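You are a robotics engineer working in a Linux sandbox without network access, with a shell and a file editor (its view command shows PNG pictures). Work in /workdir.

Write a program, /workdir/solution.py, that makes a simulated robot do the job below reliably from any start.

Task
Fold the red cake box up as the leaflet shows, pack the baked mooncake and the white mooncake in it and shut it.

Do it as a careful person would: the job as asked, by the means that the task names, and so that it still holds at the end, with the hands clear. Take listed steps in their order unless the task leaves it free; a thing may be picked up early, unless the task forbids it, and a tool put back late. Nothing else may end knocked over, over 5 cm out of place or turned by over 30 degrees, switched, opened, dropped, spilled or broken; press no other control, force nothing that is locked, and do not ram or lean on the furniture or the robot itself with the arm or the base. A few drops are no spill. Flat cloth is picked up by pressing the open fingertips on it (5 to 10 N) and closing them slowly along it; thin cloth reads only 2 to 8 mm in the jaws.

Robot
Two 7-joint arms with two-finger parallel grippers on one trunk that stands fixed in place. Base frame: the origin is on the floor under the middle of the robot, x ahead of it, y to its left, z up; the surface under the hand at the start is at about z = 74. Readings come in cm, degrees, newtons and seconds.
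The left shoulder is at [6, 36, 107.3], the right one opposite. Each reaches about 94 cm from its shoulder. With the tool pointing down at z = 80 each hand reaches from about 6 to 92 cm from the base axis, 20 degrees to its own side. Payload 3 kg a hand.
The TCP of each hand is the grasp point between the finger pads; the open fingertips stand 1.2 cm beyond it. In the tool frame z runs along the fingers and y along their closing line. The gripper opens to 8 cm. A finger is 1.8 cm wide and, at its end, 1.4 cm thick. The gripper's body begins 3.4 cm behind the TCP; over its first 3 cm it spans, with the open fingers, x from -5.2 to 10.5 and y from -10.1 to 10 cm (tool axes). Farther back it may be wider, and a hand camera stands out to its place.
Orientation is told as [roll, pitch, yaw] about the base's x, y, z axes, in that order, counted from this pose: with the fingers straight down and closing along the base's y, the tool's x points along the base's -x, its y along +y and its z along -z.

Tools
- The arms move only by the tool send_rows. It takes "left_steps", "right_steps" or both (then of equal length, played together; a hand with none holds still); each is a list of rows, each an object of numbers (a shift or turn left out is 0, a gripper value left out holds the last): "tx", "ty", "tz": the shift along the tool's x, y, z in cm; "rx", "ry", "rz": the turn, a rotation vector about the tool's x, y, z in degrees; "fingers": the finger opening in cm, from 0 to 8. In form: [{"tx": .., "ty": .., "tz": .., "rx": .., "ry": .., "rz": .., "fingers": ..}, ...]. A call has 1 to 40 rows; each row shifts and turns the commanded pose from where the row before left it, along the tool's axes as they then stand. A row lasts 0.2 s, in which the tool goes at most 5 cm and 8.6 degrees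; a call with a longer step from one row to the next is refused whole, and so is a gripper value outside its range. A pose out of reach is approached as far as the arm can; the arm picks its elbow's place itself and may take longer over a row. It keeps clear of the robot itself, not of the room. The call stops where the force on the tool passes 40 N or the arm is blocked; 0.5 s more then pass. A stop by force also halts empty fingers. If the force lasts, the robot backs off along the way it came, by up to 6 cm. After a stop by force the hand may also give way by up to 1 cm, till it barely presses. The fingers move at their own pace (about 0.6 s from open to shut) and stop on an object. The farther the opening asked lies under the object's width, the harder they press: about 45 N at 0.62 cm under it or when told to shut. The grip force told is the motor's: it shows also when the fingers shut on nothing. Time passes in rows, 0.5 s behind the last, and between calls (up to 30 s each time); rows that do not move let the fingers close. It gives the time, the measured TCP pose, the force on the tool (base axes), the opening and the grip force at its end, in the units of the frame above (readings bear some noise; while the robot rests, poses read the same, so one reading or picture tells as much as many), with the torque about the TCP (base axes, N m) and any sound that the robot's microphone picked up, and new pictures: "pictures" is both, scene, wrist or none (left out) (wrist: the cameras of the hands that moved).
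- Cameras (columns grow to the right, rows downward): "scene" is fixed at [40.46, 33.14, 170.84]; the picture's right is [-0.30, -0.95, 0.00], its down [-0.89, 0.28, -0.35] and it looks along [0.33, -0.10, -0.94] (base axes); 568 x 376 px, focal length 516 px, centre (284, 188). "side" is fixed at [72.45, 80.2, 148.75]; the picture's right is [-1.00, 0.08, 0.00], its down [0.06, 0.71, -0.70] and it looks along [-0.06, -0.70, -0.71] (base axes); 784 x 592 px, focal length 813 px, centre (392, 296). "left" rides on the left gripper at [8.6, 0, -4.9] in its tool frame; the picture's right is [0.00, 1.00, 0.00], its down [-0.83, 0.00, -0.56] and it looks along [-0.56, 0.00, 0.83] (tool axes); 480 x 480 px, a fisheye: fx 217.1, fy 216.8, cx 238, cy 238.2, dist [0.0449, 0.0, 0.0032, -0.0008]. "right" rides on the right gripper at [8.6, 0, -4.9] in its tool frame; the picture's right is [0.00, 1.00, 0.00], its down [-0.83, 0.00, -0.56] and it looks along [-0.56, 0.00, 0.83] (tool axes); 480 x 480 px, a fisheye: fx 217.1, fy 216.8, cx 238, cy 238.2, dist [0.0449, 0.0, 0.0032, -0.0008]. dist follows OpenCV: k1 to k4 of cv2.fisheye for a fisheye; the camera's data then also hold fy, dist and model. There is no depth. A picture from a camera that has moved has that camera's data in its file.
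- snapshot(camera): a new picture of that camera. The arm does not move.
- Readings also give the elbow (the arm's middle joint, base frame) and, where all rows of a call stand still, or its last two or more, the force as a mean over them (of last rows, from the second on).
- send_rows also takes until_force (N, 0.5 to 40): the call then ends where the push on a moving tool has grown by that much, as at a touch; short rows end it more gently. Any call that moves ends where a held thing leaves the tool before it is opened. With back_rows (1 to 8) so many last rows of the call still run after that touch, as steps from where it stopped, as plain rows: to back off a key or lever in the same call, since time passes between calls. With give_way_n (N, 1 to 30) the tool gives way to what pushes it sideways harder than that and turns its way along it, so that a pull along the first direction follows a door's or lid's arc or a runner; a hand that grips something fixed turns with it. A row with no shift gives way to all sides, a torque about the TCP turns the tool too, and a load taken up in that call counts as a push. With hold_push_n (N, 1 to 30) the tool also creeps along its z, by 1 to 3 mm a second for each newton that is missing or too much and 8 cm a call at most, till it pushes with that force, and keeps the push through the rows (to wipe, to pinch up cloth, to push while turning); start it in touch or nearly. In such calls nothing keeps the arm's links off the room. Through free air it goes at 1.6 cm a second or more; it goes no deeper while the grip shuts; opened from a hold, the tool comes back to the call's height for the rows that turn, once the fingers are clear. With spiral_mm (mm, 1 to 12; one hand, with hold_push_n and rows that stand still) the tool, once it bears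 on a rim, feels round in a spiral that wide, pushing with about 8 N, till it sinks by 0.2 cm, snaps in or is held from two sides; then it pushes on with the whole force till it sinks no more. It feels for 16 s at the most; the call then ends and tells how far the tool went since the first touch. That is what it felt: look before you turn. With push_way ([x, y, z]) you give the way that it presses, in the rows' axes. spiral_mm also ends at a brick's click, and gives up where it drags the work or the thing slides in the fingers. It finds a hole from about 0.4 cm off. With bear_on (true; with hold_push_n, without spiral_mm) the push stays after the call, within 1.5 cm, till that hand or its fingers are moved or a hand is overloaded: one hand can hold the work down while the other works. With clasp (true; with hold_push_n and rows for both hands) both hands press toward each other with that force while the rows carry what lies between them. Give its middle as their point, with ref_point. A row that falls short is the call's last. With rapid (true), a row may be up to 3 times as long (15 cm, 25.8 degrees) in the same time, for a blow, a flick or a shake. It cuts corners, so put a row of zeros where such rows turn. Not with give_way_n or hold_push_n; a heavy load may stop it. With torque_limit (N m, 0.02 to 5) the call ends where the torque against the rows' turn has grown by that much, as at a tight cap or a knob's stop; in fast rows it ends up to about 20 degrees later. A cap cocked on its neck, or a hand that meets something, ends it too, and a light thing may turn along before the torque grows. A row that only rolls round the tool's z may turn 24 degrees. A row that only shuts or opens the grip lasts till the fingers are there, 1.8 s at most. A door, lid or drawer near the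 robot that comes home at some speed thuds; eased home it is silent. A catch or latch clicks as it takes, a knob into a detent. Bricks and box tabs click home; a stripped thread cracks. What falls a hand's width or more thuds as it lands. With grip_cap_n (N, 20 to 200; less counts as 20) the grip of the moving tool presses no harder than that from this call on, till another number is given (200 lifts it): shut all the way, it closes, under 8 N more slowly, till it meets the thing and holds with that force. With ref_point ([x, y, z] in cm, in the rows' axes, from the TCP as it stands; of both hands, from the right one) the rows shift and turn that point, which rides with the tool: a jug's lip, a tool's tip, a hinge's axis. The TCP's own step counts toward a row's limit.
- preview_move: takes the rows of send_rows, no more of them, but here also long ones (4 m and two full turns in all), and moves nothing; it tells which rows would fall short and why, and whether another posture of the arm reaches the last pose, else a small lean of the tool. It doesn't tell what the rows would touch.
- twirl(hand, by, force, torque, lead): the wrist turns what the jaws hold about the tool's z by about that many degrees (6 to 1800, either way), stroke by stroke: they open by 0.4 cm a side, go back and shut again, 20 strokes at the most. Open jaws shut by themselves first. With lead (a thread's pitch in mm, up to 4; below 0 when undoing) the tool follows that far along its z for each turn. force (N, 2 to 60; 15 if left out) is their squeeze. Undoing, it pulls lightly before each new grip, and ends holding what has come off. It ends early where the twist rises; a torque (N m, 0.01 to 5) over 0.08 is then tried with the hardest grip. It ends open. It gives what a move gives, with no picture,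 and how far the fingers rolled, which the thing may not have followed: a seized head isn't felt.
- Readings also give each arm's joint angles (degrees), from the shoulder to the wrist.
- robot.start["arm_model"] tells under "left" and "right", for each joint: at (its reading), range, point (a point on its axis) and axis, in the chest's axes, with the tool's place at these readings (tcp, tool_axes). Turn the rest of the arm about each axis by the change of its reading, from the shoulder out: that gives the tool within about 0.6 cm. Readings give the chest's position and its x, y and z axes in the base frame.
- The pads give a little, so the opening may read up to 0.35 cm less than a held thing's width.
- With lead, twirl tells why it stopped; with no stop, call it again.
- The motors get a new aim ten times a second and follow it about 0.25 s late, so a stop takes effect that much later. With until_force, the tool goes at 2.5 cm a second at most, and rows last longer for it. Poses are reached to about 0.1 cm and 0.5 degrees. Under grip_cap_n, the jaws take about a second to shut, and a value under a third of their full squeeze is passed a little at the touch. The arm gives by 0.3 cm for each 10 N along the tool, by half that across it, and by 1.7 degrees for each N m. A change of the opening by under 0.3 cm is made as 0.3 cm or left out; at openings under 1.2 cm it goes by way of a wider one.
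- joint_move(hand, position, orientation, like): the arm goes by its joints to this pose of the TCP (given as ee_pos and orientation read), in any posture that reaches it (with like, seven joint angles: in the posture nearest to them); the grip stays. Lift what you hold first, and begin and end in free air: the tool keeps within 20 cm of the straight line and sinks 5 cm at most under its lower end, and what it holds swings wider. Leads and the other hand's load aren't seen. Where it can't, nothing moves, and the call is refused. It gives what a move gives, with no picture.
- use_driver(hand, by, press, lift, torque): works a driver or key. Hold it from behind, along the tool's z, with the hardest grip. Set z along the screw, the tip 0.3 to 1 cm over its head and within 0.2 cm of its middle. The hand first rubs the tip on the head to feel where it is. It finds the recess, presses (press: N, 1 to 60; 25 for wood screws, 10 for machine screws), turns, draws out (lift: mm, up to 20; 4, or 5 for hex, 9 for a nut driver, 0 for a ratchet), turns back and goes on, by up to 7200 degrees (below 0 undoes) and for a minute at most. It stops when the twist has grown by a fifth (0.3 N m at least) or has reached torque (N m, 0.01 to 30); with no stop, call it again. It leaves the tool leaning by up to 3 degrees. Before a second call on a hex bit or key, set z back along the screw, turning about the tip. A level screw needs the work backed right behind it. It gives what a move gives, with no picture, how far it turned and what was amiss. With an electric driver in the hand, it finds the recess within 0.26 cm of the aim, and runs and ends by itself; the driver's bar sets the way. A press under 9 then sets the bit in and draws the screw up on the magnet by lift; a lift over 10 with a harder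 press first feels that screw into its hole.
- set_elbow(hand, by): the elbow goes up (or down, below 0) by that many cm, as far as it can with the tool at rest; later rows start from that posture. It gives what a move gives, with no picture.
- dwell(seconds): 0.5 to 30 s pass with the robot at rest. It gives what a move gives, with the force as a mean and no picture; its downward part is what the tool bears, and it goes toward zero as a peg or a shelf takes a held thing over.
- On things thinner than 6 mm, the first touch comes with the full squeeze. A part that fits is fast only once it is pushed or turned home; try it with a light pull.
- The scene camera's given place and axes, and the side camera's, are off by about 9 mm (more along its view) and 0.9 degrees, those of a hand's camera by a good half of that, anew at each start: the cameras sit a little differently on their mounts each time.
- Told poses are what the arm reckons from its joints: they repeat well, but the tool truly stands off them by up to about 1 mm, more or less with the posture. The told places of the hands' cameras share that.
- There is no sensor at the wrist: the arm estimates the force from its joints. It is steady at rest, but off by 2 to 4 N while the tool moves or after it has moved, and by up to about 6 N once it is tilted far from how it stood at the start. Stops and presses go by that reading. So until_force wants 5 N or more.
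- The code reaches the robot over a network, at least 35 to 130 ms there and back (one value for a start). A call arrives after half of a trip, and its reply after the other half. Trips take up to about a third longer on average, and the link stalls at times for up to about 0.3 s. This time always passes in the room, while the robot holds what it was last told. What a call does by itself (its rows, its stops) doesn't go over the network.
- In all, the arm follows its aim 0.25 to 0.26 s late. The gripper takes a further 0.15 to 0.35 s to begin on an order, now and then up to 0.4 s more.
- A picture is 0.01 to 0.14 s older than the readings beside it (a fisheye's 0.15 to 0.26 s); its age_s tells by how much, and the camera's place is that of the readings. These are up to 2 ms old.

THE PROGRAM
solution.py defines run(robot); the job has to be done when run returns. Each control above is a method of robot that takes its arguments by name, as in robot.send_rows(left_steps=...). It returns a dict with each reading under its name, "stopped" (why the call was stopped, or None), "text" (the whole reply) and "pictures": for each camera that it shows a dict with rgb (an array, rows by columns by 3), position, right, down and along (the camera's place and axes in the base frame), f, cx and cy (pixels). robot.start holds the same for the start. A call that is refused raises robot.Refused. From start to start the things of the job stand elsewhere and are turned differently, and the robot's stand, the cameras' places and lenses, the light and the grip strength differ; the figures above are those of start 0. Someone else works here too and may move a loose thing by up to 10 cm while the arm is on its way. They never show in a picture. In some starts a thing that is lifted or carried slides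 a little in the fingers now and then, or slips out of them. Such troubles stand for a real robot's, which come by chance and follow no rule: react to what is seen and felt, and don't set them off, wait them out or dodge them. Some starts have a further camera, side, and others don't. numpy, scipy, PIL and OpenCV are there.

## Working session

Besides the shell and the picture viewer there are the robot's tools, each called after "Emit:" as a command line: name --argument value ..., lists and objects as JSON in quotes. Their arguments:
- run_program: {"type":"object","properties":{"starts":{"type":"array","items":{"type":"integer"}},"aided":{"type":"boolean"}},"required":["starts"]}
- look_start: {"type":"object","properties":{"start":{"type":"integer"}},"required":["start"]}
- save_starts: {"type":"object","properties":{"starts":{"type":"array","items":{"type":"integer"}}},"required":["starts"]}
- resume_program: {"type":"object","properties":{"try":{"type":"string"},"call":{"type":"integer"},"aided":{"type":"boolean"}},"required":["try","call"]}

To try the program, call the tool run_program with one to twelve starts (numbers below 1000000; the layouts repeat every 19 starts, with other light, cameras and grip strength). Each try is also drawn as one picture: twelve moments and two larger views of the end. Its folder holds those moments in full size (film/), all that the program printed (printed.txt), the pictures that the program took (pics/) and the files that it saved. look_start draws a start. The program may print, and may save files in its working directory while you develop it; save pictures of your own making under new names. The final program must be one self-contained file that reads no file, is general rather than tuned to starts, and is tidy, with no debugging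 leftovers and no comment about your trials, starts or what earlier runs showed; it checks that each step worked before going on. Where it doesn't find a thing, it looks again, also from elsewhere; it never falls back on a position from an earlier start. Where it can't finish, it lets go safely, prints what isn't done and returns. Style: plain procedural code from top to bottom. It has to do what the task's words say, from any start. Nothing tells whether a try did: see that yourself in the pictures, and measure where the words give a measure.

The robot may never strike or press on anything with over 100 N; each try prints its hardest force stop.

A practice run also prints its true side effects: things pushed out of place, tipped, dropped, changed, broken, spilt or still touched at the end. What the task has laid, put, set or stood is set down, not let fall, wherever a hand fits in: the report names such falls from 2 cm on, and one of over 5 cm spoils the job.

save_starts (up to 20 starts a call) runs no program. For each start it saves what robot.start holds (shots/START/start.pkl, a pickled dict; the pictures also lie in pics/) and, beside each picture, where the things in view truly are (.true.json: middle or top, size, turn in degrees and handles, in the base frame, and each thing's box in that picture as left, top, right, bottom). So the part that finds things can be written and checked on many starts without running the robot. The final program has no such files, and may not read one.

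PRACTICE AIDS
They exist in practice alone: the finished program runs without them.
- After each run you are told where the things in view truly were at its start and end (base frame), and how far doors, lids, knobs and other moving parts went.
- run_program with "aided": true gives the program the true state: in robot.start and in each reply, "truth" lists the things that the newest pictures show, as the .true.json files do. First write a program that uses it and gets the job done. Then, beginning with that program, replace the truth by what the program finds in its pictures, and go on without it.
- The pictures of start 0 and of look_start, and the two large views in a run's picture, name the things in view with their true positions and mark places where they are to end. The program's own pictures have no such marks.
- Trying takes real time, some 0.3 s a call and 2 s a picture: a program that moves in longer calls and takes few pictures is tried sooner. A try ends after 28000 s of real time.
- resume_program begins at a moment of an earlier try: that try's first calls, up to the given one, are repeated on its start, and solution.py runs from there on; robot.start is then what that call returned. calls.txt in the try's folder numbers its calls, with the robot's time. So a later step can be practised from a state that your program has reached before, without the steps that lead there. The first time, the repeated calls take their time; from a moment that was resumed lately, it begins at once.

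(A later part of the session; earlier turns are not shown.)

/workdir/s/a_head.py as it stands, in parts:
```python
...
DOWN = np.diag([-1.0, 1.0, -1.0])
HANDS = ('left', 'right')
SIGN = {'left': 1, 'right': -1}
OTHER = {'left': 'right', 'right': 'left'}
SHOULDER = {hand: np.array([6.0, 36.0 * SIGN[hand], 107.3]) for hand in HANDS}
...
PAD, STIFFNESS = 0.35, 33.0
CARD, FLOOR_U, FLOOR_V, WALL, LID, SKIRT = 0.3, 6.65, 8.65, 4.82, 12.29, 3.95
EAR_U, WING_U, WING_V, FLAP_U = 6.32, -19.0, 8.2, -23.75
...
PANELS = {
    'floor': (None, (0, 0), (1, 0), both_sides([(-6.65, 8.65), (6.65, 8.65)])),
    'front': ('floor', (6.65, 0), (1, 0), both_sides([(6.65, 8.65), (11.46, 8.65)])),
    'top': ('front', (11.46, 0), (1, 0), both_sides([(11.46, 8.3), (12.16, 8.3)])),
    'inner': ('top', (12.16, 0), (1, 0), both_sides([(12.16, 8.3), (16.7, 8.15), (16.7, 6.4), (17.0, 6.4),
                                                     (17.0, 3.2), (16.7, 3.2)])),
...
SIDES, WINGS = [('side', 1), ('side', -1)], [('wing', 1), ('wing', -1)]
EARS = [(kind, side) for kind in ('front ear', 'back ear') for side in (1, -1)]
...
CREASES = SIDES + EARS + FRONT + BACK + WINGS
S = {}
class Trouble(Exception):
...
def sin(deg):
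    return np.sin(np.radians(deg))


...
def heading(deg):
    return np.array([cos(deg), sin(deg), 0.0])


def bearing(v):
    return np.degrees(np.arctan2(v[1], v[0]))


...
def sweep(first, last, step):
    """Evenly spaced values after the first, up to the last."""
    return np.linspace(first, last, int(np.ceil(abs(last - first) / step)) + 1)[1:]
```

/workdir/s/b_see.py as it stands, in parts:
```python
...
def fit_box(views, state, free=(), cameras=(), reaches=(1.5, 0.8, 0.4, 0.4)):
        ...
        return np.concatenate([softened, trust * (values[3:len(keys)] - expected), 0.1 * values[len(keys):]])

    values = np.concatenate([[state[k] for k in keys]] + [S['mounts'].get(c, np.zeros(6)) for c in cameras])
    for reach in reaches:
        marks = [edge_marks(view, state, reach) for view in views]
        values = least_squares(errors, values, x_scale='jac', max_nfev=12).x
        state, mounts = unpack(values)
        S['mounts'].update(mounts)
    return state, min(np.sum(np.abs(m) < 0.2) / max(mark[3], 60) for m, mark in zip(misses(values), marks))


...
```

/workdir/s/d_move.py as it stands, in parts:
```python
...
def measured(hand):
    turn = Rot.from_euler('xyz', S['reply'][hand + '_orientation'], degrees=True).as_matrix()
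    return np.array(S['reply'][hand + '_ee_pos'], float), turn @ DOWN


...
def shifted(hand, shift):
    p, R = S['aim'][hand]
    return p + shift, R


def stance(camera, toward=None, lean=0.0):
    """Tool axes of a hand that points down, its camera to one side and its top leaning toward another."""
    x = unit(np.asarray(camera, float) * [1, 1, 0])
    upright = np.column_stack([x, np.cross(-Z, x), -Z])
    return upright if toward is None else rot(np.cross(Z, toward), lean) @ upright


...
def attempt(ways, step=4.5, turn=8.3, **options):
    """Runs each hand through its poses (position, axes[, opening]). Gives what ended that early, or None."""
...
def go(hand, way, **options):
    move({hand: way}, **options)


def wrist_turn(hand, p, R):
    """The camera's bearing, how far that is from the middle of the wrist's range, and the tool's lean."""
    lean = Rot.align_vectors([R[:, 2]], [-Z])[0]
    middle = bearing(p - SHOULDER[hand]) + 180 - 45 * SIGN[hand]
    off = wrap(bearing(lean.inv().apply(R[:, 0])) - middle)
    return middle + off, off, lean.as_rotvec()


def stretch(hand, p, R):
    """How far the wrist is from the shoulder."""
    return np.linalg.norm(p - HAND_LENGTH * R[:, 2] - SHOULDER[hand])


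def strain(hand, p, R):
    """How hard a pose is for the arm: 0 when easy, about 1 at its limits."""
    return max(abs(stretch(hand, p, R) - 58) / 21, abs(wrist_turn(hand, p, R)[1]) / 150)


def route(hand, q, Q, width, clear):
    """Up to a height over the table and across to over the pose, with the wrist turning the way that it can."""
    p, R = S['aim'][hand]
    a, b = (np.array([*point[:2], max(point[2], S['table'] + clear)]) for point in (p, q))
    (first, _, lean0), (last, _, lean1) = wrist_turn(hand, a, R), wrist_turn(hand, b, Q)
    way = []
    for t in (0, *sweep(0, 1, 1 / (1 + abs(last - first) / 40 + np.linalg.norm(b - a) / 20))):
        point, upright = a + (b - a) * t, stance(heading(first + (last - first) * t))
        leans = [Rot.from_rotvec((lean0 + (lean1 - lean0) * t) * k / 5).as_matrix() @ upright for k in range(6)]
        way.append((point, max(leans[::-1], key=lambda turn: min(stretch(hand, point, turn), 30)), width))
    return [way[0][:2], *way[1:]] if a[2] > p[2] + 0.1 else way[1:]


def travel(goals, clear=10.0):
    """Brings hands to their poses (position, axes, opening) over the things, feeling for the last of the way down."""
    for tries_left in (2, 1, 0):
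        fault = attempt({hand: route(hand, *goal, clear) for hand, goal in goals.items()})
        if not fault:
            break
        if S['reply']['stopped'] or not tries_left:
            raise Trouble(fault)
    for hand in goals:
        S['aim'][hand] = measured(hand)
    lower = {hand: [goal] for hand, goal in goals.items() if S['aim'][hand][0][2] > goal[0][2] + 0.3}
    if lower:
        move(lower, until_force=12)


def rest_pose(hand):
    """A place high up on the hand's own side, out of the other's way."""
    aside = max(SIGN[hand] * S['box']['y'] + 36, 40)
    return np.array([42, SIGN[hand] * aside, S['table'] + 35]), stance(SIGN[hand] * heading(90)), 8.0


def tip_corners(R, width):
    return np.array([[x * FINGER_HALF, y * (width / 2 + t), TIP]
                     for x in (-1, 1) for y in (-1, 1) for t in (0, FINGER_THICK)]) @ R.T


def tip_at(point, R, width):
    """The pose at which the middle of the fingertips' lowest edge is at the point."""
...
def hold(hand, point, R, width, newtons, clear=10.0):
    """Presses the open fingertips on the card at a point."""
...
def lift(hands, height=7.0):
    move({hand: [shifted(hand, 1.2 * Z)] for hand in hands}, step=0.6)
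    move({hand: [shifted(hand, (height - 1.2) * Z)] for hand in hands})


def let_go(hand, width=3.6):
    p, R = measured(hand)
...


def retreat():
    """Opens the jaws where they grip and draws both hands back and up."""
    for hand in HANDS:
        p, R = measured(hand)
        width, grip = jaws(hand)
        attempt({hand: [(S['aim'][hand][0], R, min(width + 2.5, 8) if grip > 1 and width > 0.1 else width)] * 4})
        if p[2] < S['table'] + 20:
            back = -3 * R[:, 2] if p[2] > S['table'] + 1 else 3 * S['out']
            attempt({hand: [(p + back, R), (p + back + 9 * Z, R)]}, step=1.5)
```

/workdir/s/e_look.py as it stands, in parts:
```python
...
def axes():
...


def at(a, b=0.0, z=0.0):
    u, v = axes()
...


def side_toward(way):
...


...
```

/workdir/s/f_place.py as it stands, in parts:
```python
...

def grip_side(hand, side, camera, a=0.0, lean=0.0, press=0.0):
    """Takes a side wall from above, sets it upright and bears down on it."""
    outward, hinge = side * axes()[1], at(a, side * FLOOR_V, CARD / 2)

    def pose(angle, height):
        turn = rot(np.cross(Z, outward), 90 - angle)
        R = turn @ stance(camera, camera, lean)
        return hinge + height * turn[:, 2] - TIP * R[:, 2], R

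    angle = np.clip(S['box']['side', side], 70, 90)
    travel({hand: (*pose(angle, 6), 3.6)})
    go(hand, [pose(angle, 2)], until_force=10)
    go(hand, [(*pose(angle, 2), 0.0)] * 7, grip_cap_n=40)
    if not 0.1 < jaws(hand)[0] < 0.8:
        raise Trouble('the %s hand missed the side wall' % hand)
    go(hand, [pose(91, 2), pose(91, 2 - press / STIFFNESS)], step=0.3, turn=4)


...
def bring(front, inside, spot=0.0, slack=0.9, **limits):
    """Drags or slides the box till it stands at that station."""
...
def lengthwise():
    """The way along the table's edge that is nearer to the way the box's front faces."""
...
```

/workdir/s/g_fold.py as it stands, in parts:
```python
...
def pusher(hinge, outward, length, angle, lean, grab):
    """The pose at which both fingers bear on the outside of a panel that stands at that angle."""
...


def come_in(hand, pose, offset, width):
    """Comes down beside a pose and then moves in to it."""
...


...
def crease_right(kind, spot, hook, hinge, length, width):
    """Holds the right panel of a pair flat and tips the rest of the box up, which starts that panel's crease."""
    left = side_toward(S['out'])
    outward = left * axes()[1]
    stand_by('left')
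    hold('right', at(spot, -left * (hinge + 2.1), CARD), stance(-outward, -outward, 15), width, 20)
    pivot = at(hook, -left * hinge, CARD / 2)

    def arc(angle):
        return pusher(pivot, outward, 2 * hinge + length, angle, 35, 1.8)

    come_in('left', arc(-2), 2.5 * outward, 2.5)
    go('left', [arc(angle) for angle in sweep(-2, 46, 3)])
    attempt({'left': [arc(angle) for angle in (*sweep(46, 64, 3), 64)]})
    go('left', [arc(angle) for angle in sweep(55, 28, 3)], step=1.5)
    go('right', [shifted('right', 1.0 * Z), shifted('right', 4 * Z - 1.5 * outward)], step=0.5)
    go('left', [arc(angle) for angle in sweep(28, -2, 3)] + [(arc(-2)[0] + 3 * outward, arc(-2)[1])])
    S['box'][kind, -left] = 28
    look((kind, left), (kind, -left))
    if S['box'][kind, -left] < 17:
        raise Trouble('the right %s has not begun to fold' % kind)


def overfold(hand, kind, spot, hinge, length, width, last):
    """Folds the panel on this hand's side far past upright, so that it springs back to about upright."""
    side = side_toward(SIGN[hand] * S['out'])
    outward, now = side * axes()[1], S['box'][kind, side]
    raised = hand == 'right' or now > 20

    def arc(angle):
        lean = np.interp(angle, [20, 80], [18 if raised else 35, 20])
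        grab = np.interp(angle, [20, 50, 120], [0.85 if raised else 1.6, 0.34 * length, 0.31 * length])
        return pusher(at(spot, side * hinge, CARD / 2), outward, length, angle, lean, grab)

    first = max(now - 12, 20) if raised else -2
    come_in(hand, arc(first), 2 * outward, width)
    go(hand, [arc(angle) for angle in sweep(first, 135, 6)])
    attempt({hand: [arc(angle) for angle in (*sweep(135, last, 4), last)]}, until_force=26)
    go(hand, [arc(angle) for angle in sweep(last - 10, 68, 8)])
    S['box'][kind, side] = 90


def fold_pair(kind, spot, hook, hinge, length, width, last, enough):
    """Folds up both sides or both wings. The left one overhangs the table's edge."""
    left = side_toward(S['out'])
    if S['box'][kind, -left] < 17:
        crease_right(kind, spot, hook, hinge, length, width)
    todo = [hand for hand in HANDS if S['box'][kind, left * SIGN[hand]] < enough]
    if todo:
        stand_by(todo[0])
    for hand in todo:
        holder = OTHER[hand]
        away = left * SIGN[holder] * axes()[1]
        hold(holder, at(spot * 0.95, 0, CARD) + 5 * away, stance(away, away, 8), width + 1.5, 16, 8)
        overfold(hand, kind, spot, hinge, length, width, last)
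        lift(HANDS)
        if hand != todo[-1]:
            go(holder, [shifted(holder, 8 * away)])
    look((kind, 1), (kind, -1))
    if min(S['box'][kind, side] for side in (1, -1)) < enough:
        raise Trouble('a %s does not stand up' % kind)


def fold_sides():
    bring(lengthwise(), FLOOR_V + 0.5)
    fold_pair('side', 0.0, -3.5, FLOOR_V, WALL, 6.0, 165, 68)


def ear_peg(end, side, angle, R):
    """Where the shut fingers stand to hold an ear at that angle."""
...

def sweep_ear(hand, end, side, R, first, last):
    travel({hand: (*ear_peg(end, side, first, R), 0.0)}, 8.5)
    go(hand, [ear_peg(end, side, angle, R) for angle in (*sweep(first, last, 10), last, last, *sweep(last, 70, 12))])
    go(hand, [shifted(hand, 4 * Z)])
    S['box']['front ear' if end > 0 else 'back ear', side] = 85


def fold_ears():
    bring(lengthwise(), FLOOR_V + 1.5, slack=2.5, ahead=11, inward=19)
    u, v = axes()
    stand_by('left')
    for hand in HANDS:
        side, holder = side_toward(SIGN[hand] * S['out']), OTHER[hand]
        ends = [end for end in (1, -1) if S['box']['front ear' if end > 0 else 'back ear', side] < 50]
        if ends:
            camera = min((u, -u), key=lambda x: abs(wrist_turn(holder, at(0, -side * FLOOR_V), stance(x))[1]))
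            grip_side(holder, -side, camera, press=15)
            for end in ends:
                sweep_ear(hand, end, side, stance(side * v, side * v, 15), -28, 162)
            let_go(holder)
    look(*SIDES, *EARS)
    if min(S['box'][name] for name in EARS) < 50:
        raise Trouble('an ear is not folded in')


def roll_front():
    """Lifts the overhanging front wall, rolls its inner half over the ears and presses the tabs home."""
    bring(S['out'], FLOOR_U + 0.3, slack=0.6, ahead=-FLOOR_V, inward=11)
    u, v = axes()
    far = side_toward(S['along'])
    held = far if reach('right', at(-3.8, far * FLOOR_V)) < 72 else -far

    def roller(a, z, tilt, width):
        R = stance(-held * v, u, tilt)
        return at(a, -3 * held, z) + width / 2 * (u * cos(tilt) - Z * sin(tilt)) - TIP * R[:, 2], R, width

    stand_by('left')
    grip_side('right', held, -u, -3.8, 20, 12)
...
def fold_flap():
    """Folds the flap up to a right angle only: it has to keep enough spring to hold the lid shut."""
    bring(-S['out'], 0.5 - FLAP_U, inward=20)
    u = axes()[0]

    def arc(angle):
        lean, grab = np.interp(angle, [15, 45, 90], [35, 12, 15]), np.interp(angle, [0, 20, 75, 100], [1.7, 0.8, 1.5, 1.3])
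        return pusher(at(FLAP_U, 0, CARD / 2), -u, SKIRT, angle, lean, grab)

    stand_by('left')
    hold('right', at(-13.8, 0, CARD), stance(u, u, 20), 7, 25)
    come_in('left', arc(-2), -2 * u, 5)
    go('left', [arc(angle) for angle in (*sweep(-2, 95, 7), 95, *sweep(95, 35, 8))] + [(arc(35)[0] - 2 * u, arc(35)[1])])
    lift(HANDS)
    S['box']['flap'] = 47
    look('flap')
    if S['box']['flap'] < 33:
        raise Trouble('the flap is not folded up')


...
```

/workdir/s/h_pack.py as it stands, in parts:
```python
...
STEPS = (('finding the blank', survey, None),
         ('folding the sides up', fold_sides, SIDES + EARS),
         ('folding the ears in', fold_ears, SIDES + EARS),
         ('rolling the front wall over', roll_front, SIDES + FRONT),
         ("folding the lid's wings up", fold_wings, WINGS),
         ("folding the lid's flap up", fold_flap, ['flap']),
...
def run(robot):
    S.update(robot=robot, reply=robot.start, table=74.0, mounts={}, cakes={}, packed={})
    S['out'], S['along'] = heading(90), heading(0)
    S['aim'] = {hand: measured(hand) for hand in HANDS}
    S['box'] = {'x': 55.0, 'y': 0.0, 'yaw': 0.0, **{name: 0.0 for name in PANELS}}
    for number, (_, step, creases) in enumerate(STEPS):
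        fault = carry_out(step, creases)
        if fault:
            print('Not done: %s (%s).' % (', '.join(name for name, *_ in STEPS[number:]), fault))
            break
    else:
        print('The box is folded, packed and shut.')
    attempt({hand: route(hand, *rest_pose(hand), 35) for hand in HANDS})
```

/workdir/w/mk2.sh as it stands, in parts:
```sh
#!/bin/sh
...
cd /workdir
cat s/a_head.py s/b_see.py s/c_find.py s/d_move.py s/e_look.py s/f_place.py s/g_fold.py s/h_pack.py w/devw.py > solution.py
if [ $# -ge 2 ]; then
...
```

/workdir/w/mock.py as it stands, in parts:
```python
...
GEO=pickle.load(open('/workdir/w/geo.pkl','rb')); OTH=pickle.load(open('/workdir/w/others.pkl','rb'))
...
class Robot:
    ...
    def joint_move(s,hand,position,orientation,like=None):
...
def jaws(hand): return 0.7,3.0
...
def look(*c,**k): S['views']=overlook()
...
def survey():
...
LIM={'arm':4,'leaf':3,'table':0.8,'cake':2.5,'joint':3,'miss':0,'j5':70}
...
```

```bash
cd /workdir
python - <<'P'
s=open('s/d_move.py').read()
a=s.index('def route'); b=s.index('def rest_pose')
s=s[:a]+'''def route(hand, q, Q, width, clear):
    """Up, across and down to a height over the table above the pose, with the wrist turning the way that it can."""
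    p, R = S['aim'][hand]
    low = max(q[2], S['table'] + clear)
    a, b = (np.array([*point[:2], max(p[2], low)]) for point in (p, q))
    (first, _, lean0), (last, _, lean1) = wrist_turn(hand, a, R), wrist_turn(hand, b, Q)
    way = []
    for t in (0, *sweep(0, 1, 1 / (1 + abs(last - first) / 40 + np.linalg.norm(b - a) / 20))):
        point, upright = a + (b - a) * t, stance(heading(first + (last - first) * t))
        leans = [Rot.from_rotvec((lean0 + (lean1 - lean0) * t) * k / 5).as_matrix() @ upright for k in range(6)]
        way.append((point, max(leans[::-1], key=lambda turn: min(stretch(hand, point, turn), 33)), width))
    return [way[0][:2], *way[1:], (np.array([*q[:2], low]), Q, width)]


def straighten(hand, p, R):
    """Brings the arm by its joints to a pose in free air, in its plain posture with the elbow up."""
    like = [-SIGN[hand] * bearing(p - SHOULDER[hand]), 0, 0, 135, 0, 55, SIGN[hand] * wrist_turn(hand, p, R)[1] - 45]
    turn = Rot.from_matrix(R @ DOWN).as_euler('xyz', degrees=True)
    S['reply'] = S['robot'].joint_move(hand=hand, position=list(map(float, p)), orientation=list(map(float, turn)),
                                       like=list(map(float, like)))
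    S['aim'][hand] = p, R


def travel(goals, clear=10.0):
    """Brings hands to their poses (position, axes, opening) over the things, feeling for the last of the way down."""
    if len(goals) > 1:
        attempt({hand: route(hand, *goal, clear)[:1] for hand, goal in goals.items()})
    for hand in sorted(goals, key=lambda h: -np.linalg.norm((goals[h][0] - S['aim'][OTHER[h]][0])[:2])):
        for tries_left in (2, 1, 0):
            way = route(hand, *goals[hand], clear)
            fault = attempt({hand: way + way[-1:] * 2})
            if not fault:
                break
            if S['reply']['stopped'] or not tries_left:
                raise Trouble(fault)
        S['aim'][hand] = measured(hand)
        if way[-1][0][2] > goals[hand][0][2] + 0.1:
            go(hand, [goals[hand]], until_force=12)
        elif clear > 25 and np.abs(S['reply'][hand + '_joint angles'])[[2, 4]].max() > 30:
            straighten(hand, *goals[hand][:2])


'''+s[b:]
a=s.index('def retreat'); 
s=s[:a]+'''def retreat():
    """Opens the jaws where they grip, draws both hands back and up, and rests them."""
    for hand in HANDS:
        p, R = measured(hand)
        width, grip = jaws(hand)
        attempt({hand: [(S['aim'][hand][0], R, min(width + 2.5, 8) if grip > 1 and width > 0.1 else width)] * 4})
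        if p[2] < S['table'] + 20:
            back = -3 * R[:, 2] if p[2] > S['table'] + 1 else 3 * S['out']
            attempt({hand: [(p + back, R), (p + back + 6 * Z, R), (p + back + 9 * Z + 6 * SIGN[hand] * S['out'], R)]},
                    step=1.5)
    attempt({hand: route(hand, *rest_pose(hand), 35)[:1] for hand in HANDS})
    for hand in HANDS:
        try:
            straighten(hand, *rest_pose(hand)[:2])
        except S['robot'].Refused:
            attempt({hand: route(hand, *rest_pose(hand), 35)})
'''
open('s/d_move.py','w').write(s)

s=open('s/b_see.py').read()
s=s.replace("np.sum(np.abs(m) < 0.2)","np.sum(np.abs(m) < 0.3)")
open('s/b_see.py','w').write(s)

s=open('s/g_fold.py').read()
s=s.replace("stance(-outward, -outward, 15), width, 20)","stance(-outward, -outward, 26), width, 20)")
s=s.replace("""        lean = np.interp(angle, [20, 80], [18 if raised else 35, 20])
""","""        lean = 35 if hand == 'left' else np.interp(angle, [20, 80], [18, 28])
""")
s=s.replace("come_in(hand, arc(first), 2 * outward, width)","come_in(hand, arc(first), (1.5 if raised else 2) * outward, width)")
s=s.replace("stance(away, away, 8), width + 1.5, 16, 8)","stance(away, away, lean), width + 1.5, 16, 8)")
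s=s.replace("""        away = left * SIGN[holder] * axes()[1]
""","""        away = left * SIGN[holder] * axes()[1]
        lean = 8 if S['box'][kind, left * SIGN[holder]] > 40 else 21
""")
a=s.index('def sweep_ear'); b=s.index('def roll_front')
s=s[:a]+'''def sweep_ear(hand, end, side, R, first, last):
    travel({hand: (*ear_peg(end, side, first, R), 0.0)}, 8.5)
    go(hand, [ear_peg(end, side, angle, R) for angle in (*sweep(first, last, 10), last, last, *sweep(last, 70, 12))])
    go(hand, [shifted(hand, 4 * Z)])
    S['box']['front ear' if end > 0 else 'back ear', side] = 85


def fold_ear(end, side):
    """One hand sweeps an ear in. The other holds the lid beside it or the box's other end, as the arms find easier."""
    u, v = axes()
    own = 'left' if side == side_toward(S['out']) else 'right'
    plans = [(own, stance(side * v, side * v, 15), at(-17.5, -4.5 * side, CARD), stance(-side * v, -side * v, 22))]
    plans += [(hand, stance(end * u, end * u, 15), at(-14.8 * end, 0, CARD), stance(end * u, -end * u, 22))
              for hand in HANDS]

    def effort(plan):
        pegs = [strain(plan[0], *ear_peg(end, side, angle, plan[1])) for angle in (-45, 120)]
        return max(*pegs, strain(OTHER[plan[0]], *plan[2:]))

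    hand, R, spot, holding = min(plans, key=effort)
    travel({hand: rest_pose(hand)}, 28)
    hold(OTHER[hand], spot, holding, 8, 20)
    sweep_ear(hand, end, side, R, -45, 162)
    lift(HANDS)


def fold_ears():
    bring(lengthwise(), FLOOR_V + 0.5, slack=2.5)
    for kind, side in EARS:
        if S['box'][kind, side] < 50:
            fold_ear(1 if kind == 'front ear' else -1, side)
    look(*SIDES, *EARS)
    if min(S['box'][name] for name in EARS) < 50:
        raise Trouble('an ear is not folded in')


'''+s[b:]
s=s.replace("""        lean, grab = np.interp(angle, [15, 45, 90], [35, 12, 15]), np.interp(angle, [0, 20, 75, 100], [1.7, 0.8, 1.5, 1.3])
        return pusher(at(FLAP_U, 0, CARD / 2), -u, SKIRT, angle, lean, grab)
""","""        return pusher(at(FLAP_U, 0, CARD / 2), -u, SKIRT, angle, 35, np.interp(angle, [0, 20, 75], [1.7, 1.2, 1.0]))
""")
s=s.replace("hold('right', at(-13.8, 0, CARD), stance(u, u, 20), 7, 25)","hold('right', at(-17.2, 0, CARD), stance(u, u, 24), 7, 25)")
open('s/g_fold.py','w').write(s)
s=open('s/h_pack.py').read()
s=s.replace("{name: 0.0 for name in PANELS}","{name: 0.0 for name in CREASES}")
open('s/h_pack.py','w').write(s)
P
python w/mock.py 0 2 | sed -E 's/<[a-z_]+\]/]/g' | cut -c1-260
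```

```text
0.1 s33 [leaf 0.2 rcam hold:154] [joint 0.9 lj4 come_in:21] [j5 135.8 l come_in:22]
0.2 s33 [arm -2.7 elbow/l7 sweep_ear:113] [cake 2.2 lcam sweep_ear:114]
1.2 s26 [arm -0.8 l6/bulge sweep_ear:114]
2.1 s26 [leaf 2.6 rcam come_in:21]
3.1 s33 [leaf 1.7 ll7 hold:154] [joint 1.2 lj4 come_in:21] [j5 135.9 l come_in:22]
3.2 s33 [arm -2.7 elbow/l7 sweep_ear:113]
4.2 s27 [arm -0.8 arm5/arm5 sweep_ear:113]
5.2 s26 [arm -0.9 l6/bulge sweep_ear:114]
6.1 s26 [leaf 1.6 rcam hold:154]
7.2 s27 [arm -9.3 fore/l7 sweep_ear:113]
8.1 s26 [leaf 1.5 rcam come_in:21]
8.2 s26 [arm -0.8 l6/bulge sweep_ear:114]
9.2 s27 [arm -0.7 l6/bulge sweep_ear:114]
10.1 s33 [joint 0.6 lj4 come_in:21] [j5 133.2 l come_in:22]
10.2 s33 [arm -3.6 elbow/l7 sweep_ear:113] [cake 1.5 lcam sweep_ear:114]
11.2 s25 [arm -0.7 l6/bulge sweep_ear:114]
12.1 s30 [leaf 2.2 rcam hold:154] [joint 0.8 lj4 come_in:21] [j5 138.3 l come_in:22]
12.2 s30 [arm -0.6 elbow/l7 sweep_ear:113]
13.2 s31 [arm 3.3 arm5/arm5 sweep_ear:114]
14.0 s32 [leaf 2.9 rfinger survey:68]
14.1 s27 [leaf 0.4 rcam come_in:21]
14.2 s27 [arm -9.0 l6/elbow sweep_ear:113]
15.1 s27 [leaf 0.6 rcam come_in:21]
15.2 s27 [arm 3.4 l7/bulge sweep_ear:115] [leaf 2.9 rcam sweep_ear:113]
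16.1 s33 [leaf 1.7 rcam come_in:21] [j5 128.9 l come_in:22] [miss -0.6 r overlook:28]
16.2 s33 [arm -2.4 elbow/l7 sweep_ear:113] [miss -0.5 r fold_ear:132]
17.2 s27 [arm -0.8 l6/bulge sweep_ear:114]
18.1 s26 [leaf 0.3 rcam come_in:21]
18.2 s26 [arm -0.9 l6/bulge sweep_ear:114]
```

```bash
cd /workdir; cat > w/m2.py <<'P'
exec(open('/workdir/w/mock.py').read().split("if __name__")[0])
import copy
def setup(i,upto):
    r=Robot(i); S.clear(); S.update(robot=r,reply=r.start,table=74.0,mounts={},cakes={},packed={},out=heading(90),along=heading(0))
    S['aim']={h:measured(h) for h in HANDS}; S['box']={'x':55.,'y':0.,'yaw':0.,**{n:0. for n in CREASES}}
    survey()
    for k in range(1,upto): STEPS[k][1]()
    return r
def trial(f):
    keep=copy.deepcopy(S); S['robot'].ev={}; S['robot'].trace=[]; f(); r=S['robot']; ev=r.ev
    o='%4.1f'%ev['arm'][0]+''.join(' %s%.0f'%(k,ev[k][0] if k!='j5' else 180-ev[k][0]) for k in ev if k!='arm' and ev[k][0]<(LIM[k] if k!='j5' else 100))
    S.update(keep); return o
def job(i):
    setup(i,2); u,v=axes(); out=[]
    far=1 if u@S['along']>0 else -1; left=side_toward(S['out'])
    for e in (1,-1):
        for sd in (1,-1):
            end,side=e*far,sd*left; own='left' if sd>0 else 'right'; o='%2d %s %s %s '%(i,'far ' if e>0 else 'near','L' if sd>0 else 'R','F' if end>0 else 'B')
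            plans = [(own, stance(side * v, side * v, 15), at(-17.5, -4.5 * side, CARD), stance(-side * v, -side * v, 22))]
            plans += [(hand, stance(end * u, end * u, 15), at(-14.8 * end, 0, CARD), stance(end * u, -end * u, 22)) for hand in HANDS]
            for hand,R,spot,H in plans:
                def f():
                    travel({hand: rest_pose(hand)}, 28); hold(OTHER[hand], spot, H, 8, 20); sweep_ear(hand, end, side, R, -45, 162); lift(HANDS)
                st=max(*[strain(hand,*ear_peg(end,side,a,R)) for a in (-45,120)],strain(OTHER[hand],spot,H))
                o+='| %s st%.2f %-24s'%(hand[0],st,trial(f))
            out.append(o)
    return '\n'.join(out)
if __name__=='__main__':
    from multiprocessing import Pool
    g=GEO; print([(i,round(g[i]['O'][1])) for i in g if abs(g[i]['n'][0])<.3])
    with Pool(2) as p:
        for o in p.imap(job,[int(a) for a in sys.argv[1:]]): print(o)
P
python w/m2.py 0 12 1 13 7 15 11
```

```text
[(1, 13), (2, 17), (4, 2), (5, 13), (6, 13), (7, 18), (8, 12), (9, 13), (11, 13), (13, -12), (14, -7), (15, 3), (17, 13), (18, 13)]
 0 far  L F | l st0.75  7.6                    | l st0.85  7.6                    | r st1.69 -8.4 miss-18            
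 0 far  R F | r st1.32  7.1 joint0 miss-6      | l st0.85  7.6 cake2              | r st1.57 -5.1 miss-14            
 0 near L B | l st1.34 -0.8 joint2 j5133       | l st1.97 -6.5 joint0 miss-24     | r st0.61 -2.7                    
 0 near R B | r st1.14  3.4 joint0 miss-2      | l st1.97 -7.8 miss-24            | r st0.61  7.7                    
12 far  L B | l st1.50  2.7 j588 miss-12       | l st0.84  7.6                    | r st1.47 -7.6 miss-13            
12 far  R B | r st1.11  4.8 joint0 j588 miss-2 | l st0.84  7.6                    | r st1.35 -6.0 miss-9             
12 near L F | l st1.50  5.0 joint0 j5124 miss-12| l st1.76 -6.5 joint1 miss-18     | r st0.64 -0.6                    
12 near R F | r st0.40  8.3                    | l st1.76 -6.5 joint0 miss-18     | r st0.64  7.7                    
 1 far  L F | l st0.76  7.7 j5103              | l st0.78  7.7                    | r st1.13 -3.9 joint1 j597 miss-3 
 1 far  R F | r st0.96 10.1 j5107              | l st0.93  6.9                    | r st0.74  0.6 j597               
 1 near L B | l st0.80 -0.8 j5103              | l st1.08  6.8 joint0 j5100 miss-1| r st0.94 -7.4                    
 1 near R B | r st0.96  0.0 j5107              | l st1.08 -8.1 miss-1             | r st0.94  7.7                    
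13 far  L F | l st1.23  9.0 joint1 j599        | l st1.27  7.7 joint1 j5136       | r st0.76  3.3                    
13 far  R F | r st0.29  9.7                    | l st1.71  5.0 joint1 j5136 miss-18| r st0.89  4.9                    
13 near L B | l st1.23  3.0 joint1 j599        | l st0.68  4.1                    | r st1.55 -2.2 joint2 j593 miss-11
13 near R B | r st0.89  4.8                    | l st0.96 -9.9                    | r st1.55  3.9 miss-11            
 7 far  L F | l st0.59  9.4 j596               | l st0.81  7.7                    | r st1.30 -4.7 j5111 miss-6       
 7 far  R F | r st1.08  8.8 j5106              | l st0.78  7.6                    | r st0.93  0.3 j5111              
 7 near L B | l st0.86 -1.0 j596               | l st1.21  6.3 joint0 j5111 miss-3| r st0.85 -9.3                    
 7 near R B | r st1.08 -0.5 j5106              | l st1.21 -5.6 miss-3             | r st0.85  7.7                    
15 far  L B | l st0.47  3.4                    | l st0.82  7.7 j5102              | r st0.86 -1.0                    
15 far  R B | r st0.65  4.8 leaf3              | l st1.20  6.2 j5102 miss-3       | r st0.79  1.8                    
15 near L F | l st0.63 10.1                    | l st0.89  6.7                    | r st1.14 -7.2 miss-1             
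15 near R F | r st0.84 10.1                    | l st0.89 -8.4                    | r st1.14  7.1 joint0 j5105 miss-1
11 far  L F | l st0.75  7.9 j5101              | l st0.78  7.7                    | r st1.15 -4.4 joint2 j595 miss-3 
11 far  R F | r st0.94 10.1 j5106              | l st0.95  6.5                    | r st0.74  0.6 j595               
11 near L B | l st0.79 -0.7 j5101              | l st1.10  7.3 joint1 j598 miss-1 | r st0.96 -7.2                    
11 near R B | r st0.94  0.2 j5106              | l st1.10 -7.1 miss-1             | r st0.96  7.7                    
```

```bash
cd /workdir; python - <<'P'
s=open('w/m2.py').read()
s=s.replace("plans = [(own, stance(side * v, side * v, 15), at(-17.5, -4.5 * side, CARD), stance(-side * v, -side * v, 22))]","plans = [(own, stance(side * v, side * v, 20), at(-17.5, -7.2 * side, CARD), stance(-side * v, -side * v, 27))]")
s=s.replace("travel({hand: rest_pose(hand)}, 28); hold(OTHER[hand], spot, H, 8, 20); sweep_ear(hand, end, side, R, -45, 162); lift(HANDS)","travel({OTHER[hand]: rest_pose(OTHER[hand])}, 28); travel({hand:(ear_peg(end,side,-45,R)[0]+5*Z,R,0)},8.5); hold(OTHER[hand], spot, H, 8, 20); sweep_ear(hand, end, side, R, -45, 162); lift([OTHER[hand]]); travel({OTHER[hand]: rest_pose(OTHER[hand])}, 28)")
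open('w/m2.py','w').write(s)
P
python w/m2.py 0 12 1 13 7 15 14 | tail -n +2
```

```text
 0 far  L F | l st0.79  8.3 j589               | l st0.85  7.7                    | r st1.69 -7.4 miss-29            
 0 far  R F | r st1.34  6.8 joint1 j5163 miss-12| l st0.85  2.3 cake2              | r st1.57 -6.7 miss-19            
 0 near L B | l st1.39  3.3 joint1 j5141       | l st1.97 -6.9 joint0 miss-24     | r st0.61  7.6                    
 0 near R B | r st1.31  2.8 joint1 j5163       | l st1.97 -7.3 miss-24            | r st0.61  7.6                    
12 far  L B | l st1.52  5.7 j5103 miss-12      | l st0.84  7.7                    | r st1.47 -8.7 miss-19            
12 far  R B | r st1.13  7.6 joint0 j592 miss-3 | l st0.84  3.9                    | r st1.35 -6.5 miss-12            
12 near L F | l st1.53  6.5 joint0 j5133 miss-12| l st1.76 -6.8 joint0 miss-20     | r st0.64  7.6                    
12 near R F | r st0.51  7.6 j592               | l st1.76 -8.3 joint0 miss-20     | r st0.64  7.6                    
 1 far  L F | l st0.88 10.1 j5113              | l st0.78  4.5                    | r st1.13 -4.5 j597 miss-2        
 1 far  R F | r st1.04 11.2 j5111              | l st0.93 -5.2                    | r st0.74  0.6 j597               
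 1 near L B | l st0.88  4.5 j5113              | l st1.08  7.1 joint0 j5100 miss-2| r st0.94 -2.4                    
 1 near R B | r st1.04  3.5 j5111              | l st1.08 -3.5 joint1 miss-2      | r st0.94  7.7                    
13 far  L F | l st1.21  9.7 joint2 j594        | l st1.27  7.7 joint1 j5141       | r st0.76 -8.5                    
13 far  R F | r st0.31  9.0 j594               | l st1.71  3.2 joint1 j5141 miss-27| r st0.89 -4.4                    
13 near L B | l st1.21  8.2 joint2 j594        | l st0.68  6.4                    | r st1.55  0.9 joint2 j593 miss-13
13 near R B | r st0.87  3.4 j594               | l st0.96  1.9                    | r st1.55  3.8 miss-13            
 7 far  L F | l st0.72 10.5 j5111              | l st0.81  2.7                    | r st1.30 -4.5 j5111 miss-7       
 7 far  R F | r st1.13 11.5 j5108              | l st0.78 -5.8                    | r st0.93  0.3 j5111              
 7 near L B | l st0.87  3.5 j5111              | l st1.21  6.3 leaf3 joint0 j5111 miss-5| r st0.85  0.3                    
 7 near R B | r st1.13  4.0 j5108              | l st1.21 -1.1 leaf3 miss-5       | r st0.85  7.7                    
15 far  L B | l st0.43  7.9                    | l st0.82  6.1 j5102              | r st0.86 -5.3                    
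15 far  R B | r st0.58  7.7 leaf2              | l st1.20 -2.0 j5102 miss-5       | r st0.79  0.3                    
15 near L F | l st0.67 13.2 j582               | l st0.89  6.7                    | r st1.14 -1.8 miss-3             
15 near R F | r st0.85 12.4 j586               | l st0.89 -1.3                    | r st1.14  7.1 joint0 j5105 miss-3
14 far  L F | l st1.20 11.3 joint2 j5102       | l st1.13  7.7 j5127              | r st0.73 -8.2                    
14 far  R F | r st0.48 10.2 j5101              | l st1.55  0.8 j5127 miss-19      | r st0.85 -1.7                    
14 near L B | l st1.20  8.2 joint2 j5102       | l st0.74  7.1                    | r st1.43  1.7 miss-11            
14 near R B | r st0.89  3.1 leaf0 j5101        | l st0.75  1.8                    | r st1.43  4.9 joint0 j5122 miss-11
```

```bash
cd /workdir; python - <<'P'
s=open('s/g_fold.py').read()
a=s.index('def sweep_ear'); b=s.index('def roll_front')
s=s[:a]+'''def ear(end, side):
    return 'front ear' if end > 0 else 'back ear', side


def sweep_ear(hand, end, side, R, first, last):
    travel({hand: (*ear_peg(end, side, first, R), 0.0)}, 8.5)
    go(hand, [ear_peg(end, side, angle, R) for angle in (*sweep(first, last, 10), last, last, *sweep(last, 70, 12))])
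    go(hand, [shifted(hand, 4 * Z)])
    S['box'][ear(end, side)] = 85


def fold_ears():
    """Each hand takes the ears on its side while the other holds the opposite wall. Where the table stands askew to
    the robot, each takes the ears at one end instead, while the other holds down the opposite end."""
    bring(lengthwise(), FLOOR_V + 0.5, slack=2.5)
    (u, v), askew = axes(), S['along'][1] > sin(22)
    for hand in HANDS:
        holder, side, end = OTHER[hand], side_toward(SIGN[hand] * S['out']), SIGN[hand] * round(u @ S['along'])
        ears, away = ([(end, 1), (end, -1)], end * u) if askew else ([(1, side), (-1, side)], side * v)
        ears, R = [pair for pair in ears if S['box'][ear(*pair)] < 50], stance(away, away, 15 if askew else 20)
        if not ears:
            continue
        travel({holder: rest_pose(holder)}, 28)
        travel({hand: (ear_peg(*ears[0], -45, R)[0] + 6 * Z, R, 0.0)}, 8)
        if askew:
            hold(holder, at(-14.8 * end, 0, CARD), stance(away, -away, 22), 8, 20)
        else:
            camera = min((u, -u), key=lambda x: abs(wrist_turn(holder, at(0, -side * FLOOR_V), stance(x))[1]))
            grip_side(holder, -side, camera, press=15, upright=70)
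        for pair in ears:
            sweep_ear(hand, *pair, R, -45, 162)
        let_go(holder, 8 if askew else 3.6)
    look(*SIDES, *EARS)
    if min(S['box'][name] for name in EARS) < 50:
        raise Trouble('an ear is not folded in')


'''+s[b:]
s=s.replace("    S['box'][kind, side] = 90\n","    S['box'][kind, side] = 85\n")
s=s.replace("fold_pair('side', 0.0, -3.5, FLOOR_V, WALL, 6.0, 165, 68)","fold_pair('side', 0.0, -3.5, FLOOR_V, WALL, 6.0, 160, 68)")
s=s.replace("until_force=26","until_force=22")
open('s/g_fold.py','w').write(s)
s=open('s/f_place.py').read()
s=s.replace('''def grip_side(hand, side, camera, a=0.0, lean=0.0, press=0.0):
    """Takes a side wall from above, sets it upright and bears down on it."""''','''def grip_side(hand, side, camera, a=0.0, lean=0.0, press=0.0, upright=91):
    """Takes a side wall from above, sets it upright (or to that angle) and bears down on it."""''')
s=s.replace("angle = np.clip(S['box']['side', side], 70, 90)","angle = np.clip(S['box']['side', side] - 3, 70, upright)")
s=s.replace("[pose(91, 2), pose(91, 2 - press / STIFFNESS)]","[pose(upright, 2), pose(upright, 2 - press / STIFFNESS)]")
open('s/f_place.py','w').write(s)
s=open('s/d_move.py').read()
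a=s.index("    way = []\n    for t in (0, *sweep"); b=s.index('def straighten')
s=s[:a]+'''    way = [(a + (b - a) * t, t) for t in (0, *sweep(0, 1, 1 / (1 + abs(last - first) / 40 + np.linalg.norm(b - a) / 20)))]
    poses = []
    for point, t in way + [(np.array([*q[:2], low]), 1)]:
        upright = stance(heading(first + (last - first) * t))
        leans = [Rot.from_rotvec((lean0 + (lean1 - lean0) * t) * k / 5).as_matrix() @ upright for k in range(6)]
        poses.append((point, max(leans[::-1], key=lambda turn: min(stretch(hand, point, turn), 33)), width))
    return [poses[0][:2], *poses[1:]]


'''+s[b:]
s=s.replace("""        if way[-1][0][2] > goals[hand][0][2] + 0.1:
            go(hand, [goals[hand]], until_force=12)
        elif clear""","""        if way[-1][0][2] > goals[hand][0][2] + 0.1 or not np.allclose(way[-1][1], goals[hand][1]):
            go(hand, [goals[hand]], until_force=12)
        if clear""")
open('s/d_move.py','w').write(s)
P
python w/mock.py 2 9 | sed -E 's/<[a-z_]+\]/]/g; s/ \[table 0.7 rcam shut:154\]//' | cut -c1-230
```

```text
0.2 s33 [cake 2.2 lcam sweep_ear:118]
0.3 s33 [joint 0.0 lj7 come_in:21]
0.4 s14 [joint 2.5 lj4 come_in:21] [j5 129.4 l crease_right:47]
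0.5 s33 [arm 2.8 l6/bulge fold_flap:204] [j5 128.7 l come_in:22]
0.6 s33 [joint 0.0 lj6 raise_back:237] [j5 163.9 l overlook:28] [miss -5.9 l overlook:28]
0.9 s33 [arm 2.4 l7/bulge shut:164] [joint 2.8 lj4 come_in:21] [j5 123.8 l shut:152]
1.4 s7 [arm 3.9 block/bulge crease_right:44]
1.5 s26 [arm 3.6 l6/bulge fold_flap:204]
1.9 s26 [arm 2.5 l7/bulge shut:164]
2.8 s26 [leaf -4.6 relbow pinch:58]
2.9 s26 [arm 3.8 l7/bulge shut:164]
3.3 s33 [joint 0.2 lj6 roll_front:165]
3.4 s14 [joint 2.4 lj4 come_in:21] [j5 129.5 l come_in:22]
3.5 s33 [arm 2.8 l6/bulge fold_flap:204] [j5 128.8 l come_in:22]
3.6 s33 [arm 3.7 arm5/bulge overlook:28] [joint 0.0 lj6 raise_back:237] [j5 161.7 l overlook:28] [miss -5.9 l overlook:28]
3.9 s33 [arm 2.4 l7/bulge shut:164] [joint 2.7 lj4 come_in:21] [j5 123.8 l shut:152]
4.4 s8 [arm 3.8 block/bulge crease_right:44]
4.5 s27 [arm 3.4 l6/bulge fold_flap:204]
4.9 s27 [arm 0.8 l7/bulge shut:164]
5.4 s7 [arm 3.9 block/bulge crease_right:44]
5.5 s26 [arm 3.7 l6/bulge fold_flap:204]
5.9 s26 [arm 2.6 l7/bulge shut:164]
6.4 s7 [arm 3.9 block/bulge crease_right:44]
6.5 s26 [arm 3.7 l6/bulge fold_flap:204]
6.7 s26 [leaf 2.2 relbow pinch:57]
6.8 s26 [leaf 2.6 relbow pinch:57]
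6.9 s26 [arm 2.6 l7/bulge shut:164]
7.7 s27 [leaf -1.2 relbow pinch:58]
7.9 s27 [arm 3.9 l7/bulge shut:164]
8.2 s26 [leaf 0.8 rcam sweep_ear:117]
8.4 s7 [arm 3.9 block/bulge crease_right:44] [leaf 3.0 rcam come_in:21]
8.5 s26 [arm 3.6 l6/bulge fold_flap:204]
8.9 s26 [arm 2.5 l7/bulge shut:164]
9.4 s8 [arm 4.0 block/bulge crease_right:44]
9.5 s27 [arm 3.7 l6/bulge fold_flap:204]
9.9 s27 [arm 2.6 l7/bulge shut:164]
10.2 s33 [cake 1.5 lcam sweep_ear:118]
10.3 s35 [arm 1.9 bulge/bulge overlook:28] [joint 0.1 lj6 roll_front:179] [j5 163.9 l lift:165] [miss -6.7 l overlook:28]
10.4 s14 [joint 0.7 lj4 come_in:21] [j5 127.0 l come_in:22]
10.5 s33 [arm 3.1 l6/bulge fold_flap:204] [j5 126.2 l come_in:22]
10.6 s33 [joint 0.1 lj4 raise_back:237] [j5 162.7 l overlook:28] [miss -5.9 l overlook:28]
10.9 s33 [arm 2.6 l7/bulge shut:164] [joint 1.4 lj4 come_in:21] [j5 121.3 l shut:152]
11.4 s6 [arm 4.0 block/bulge crease_right:44]
11.5 s25 [arm 3.7 l6/bulge fold_flap:204]
11.9 s25 [arm 2.6 l7/bulge shut:164]
12.2 s30 [arm 1.4 hand/hand overlook:28]
12.3 s35 [joint 0.5 lj6 roll_front:163]
12.4 s16 [joint 2.0 lj4 come_in:21] [j5 129.8 l come_in:22]
12.5 s35 [arm 2.8 l6/bulge fold_flap:204] [j5 129.0 l come_in:22]
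12.6 s35 [joint 0.0 lj6 raise_back:238] [j5 163.4 l overlook:28] [miss -5.9 l overlook:28]
12.9 s35 [arm 2.4 l7/bulge shut:164] [joint 2.3 lj4 come_in:21] [j5 124.9 l shut:152]
13.4 s12 [arm 3.9 block/bulge crease_right:44]
13.5 s31 [arm 2.9 block/bulge hold:153]
13.9 s31 [arm -0.0 l7/bulge shut:164]
14.2 s27 [leaf 0.2 rcam sweep_ear:117]
14.4 s8 [arm 3.9 block/bulge crease_right:44] [leaf 1.8 rcam come_in:21]
14.5 s27 [arm 3.4 block/bulge hold:153] [leaf 2.4 rcam let_go:171]
14.9 s27 [arm 0.2 l7/bulge shut:164] [leaf 2.3 rl7 shut:157]
15.2 s27 [leaf 2.1 rcam sweep_ear:117]
15.4 s8 [arm 3.8 block/bulge crease_right:44] [leaf 2.1 rcam come_in:21]
15.5 s27 [arm 3.3 l6/bulge fold_flap:204]
15.8 s27 [leaf 1.4 rhand pick:77]
15.9 s27 [arm 0.9 l7/bulge shut:164] [leaf 2.3 rl7 shut:157]
16.2 s33 [arm 2.4 hand/hand overlook:28] [miss -0.5 r fold_ears:134]
16.3 s34 [joint 0.3 lj6 roll_front:165] [miss -0.5 r slide:104]
16.4 s14 [joint 1.5 lj4 come_in:21] [j5 131.1 l come_in:22]
16.5 s33 [arm 2.7 l6/bulge fold_flap:204] [j5 130.4 l come_in:22]
16.6 s33 [joint 0.0 lj6 raise_back:238] [j5 162.4 l overlook:28] [miss -5.9 l overlook:28]
16.9 s33 [arm 2.4 l7/bulge shut:164] [joint 2.2 lj4 come_in:21] [j5 125.3 l shut:152]
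17.4 s8 [arm 3.9 block/bulge crease_right:44]
17.5 s27 [arm 3.6 l6/bulge fold_flap:204]
17.7 s27 [leaf 1.4 relbow pinch:58]
17.8 s27 [leaf 0.6 relbow pinch:58]
17.9 s27 [arm 2.5 l7/bulge shut:164]
18.2 s26 [leaf 1.3 rcam sweep_ear:117]
18.4 s7 [arm 4.0 block/bulge crease_right:44] [leaf 1.8 rcam come_in:21]
18.5 s26 [arm 3.7 l6/bulge fold_flap:204]
18.7 s26 [leaf -0.7 relbow pinch:58]
18.8 s26 [leaf -0.1 relbow pinch:57]
18.9 s26 [arm 2.6 l7/bulge shut:164] [leaf 2.1 rl7 shut:157]
```

```bash
cd /workdir; sh w/mk2.sh && python -m pyflakes solution.py | head
```

```text
python3.13: No module named pyflakes
```

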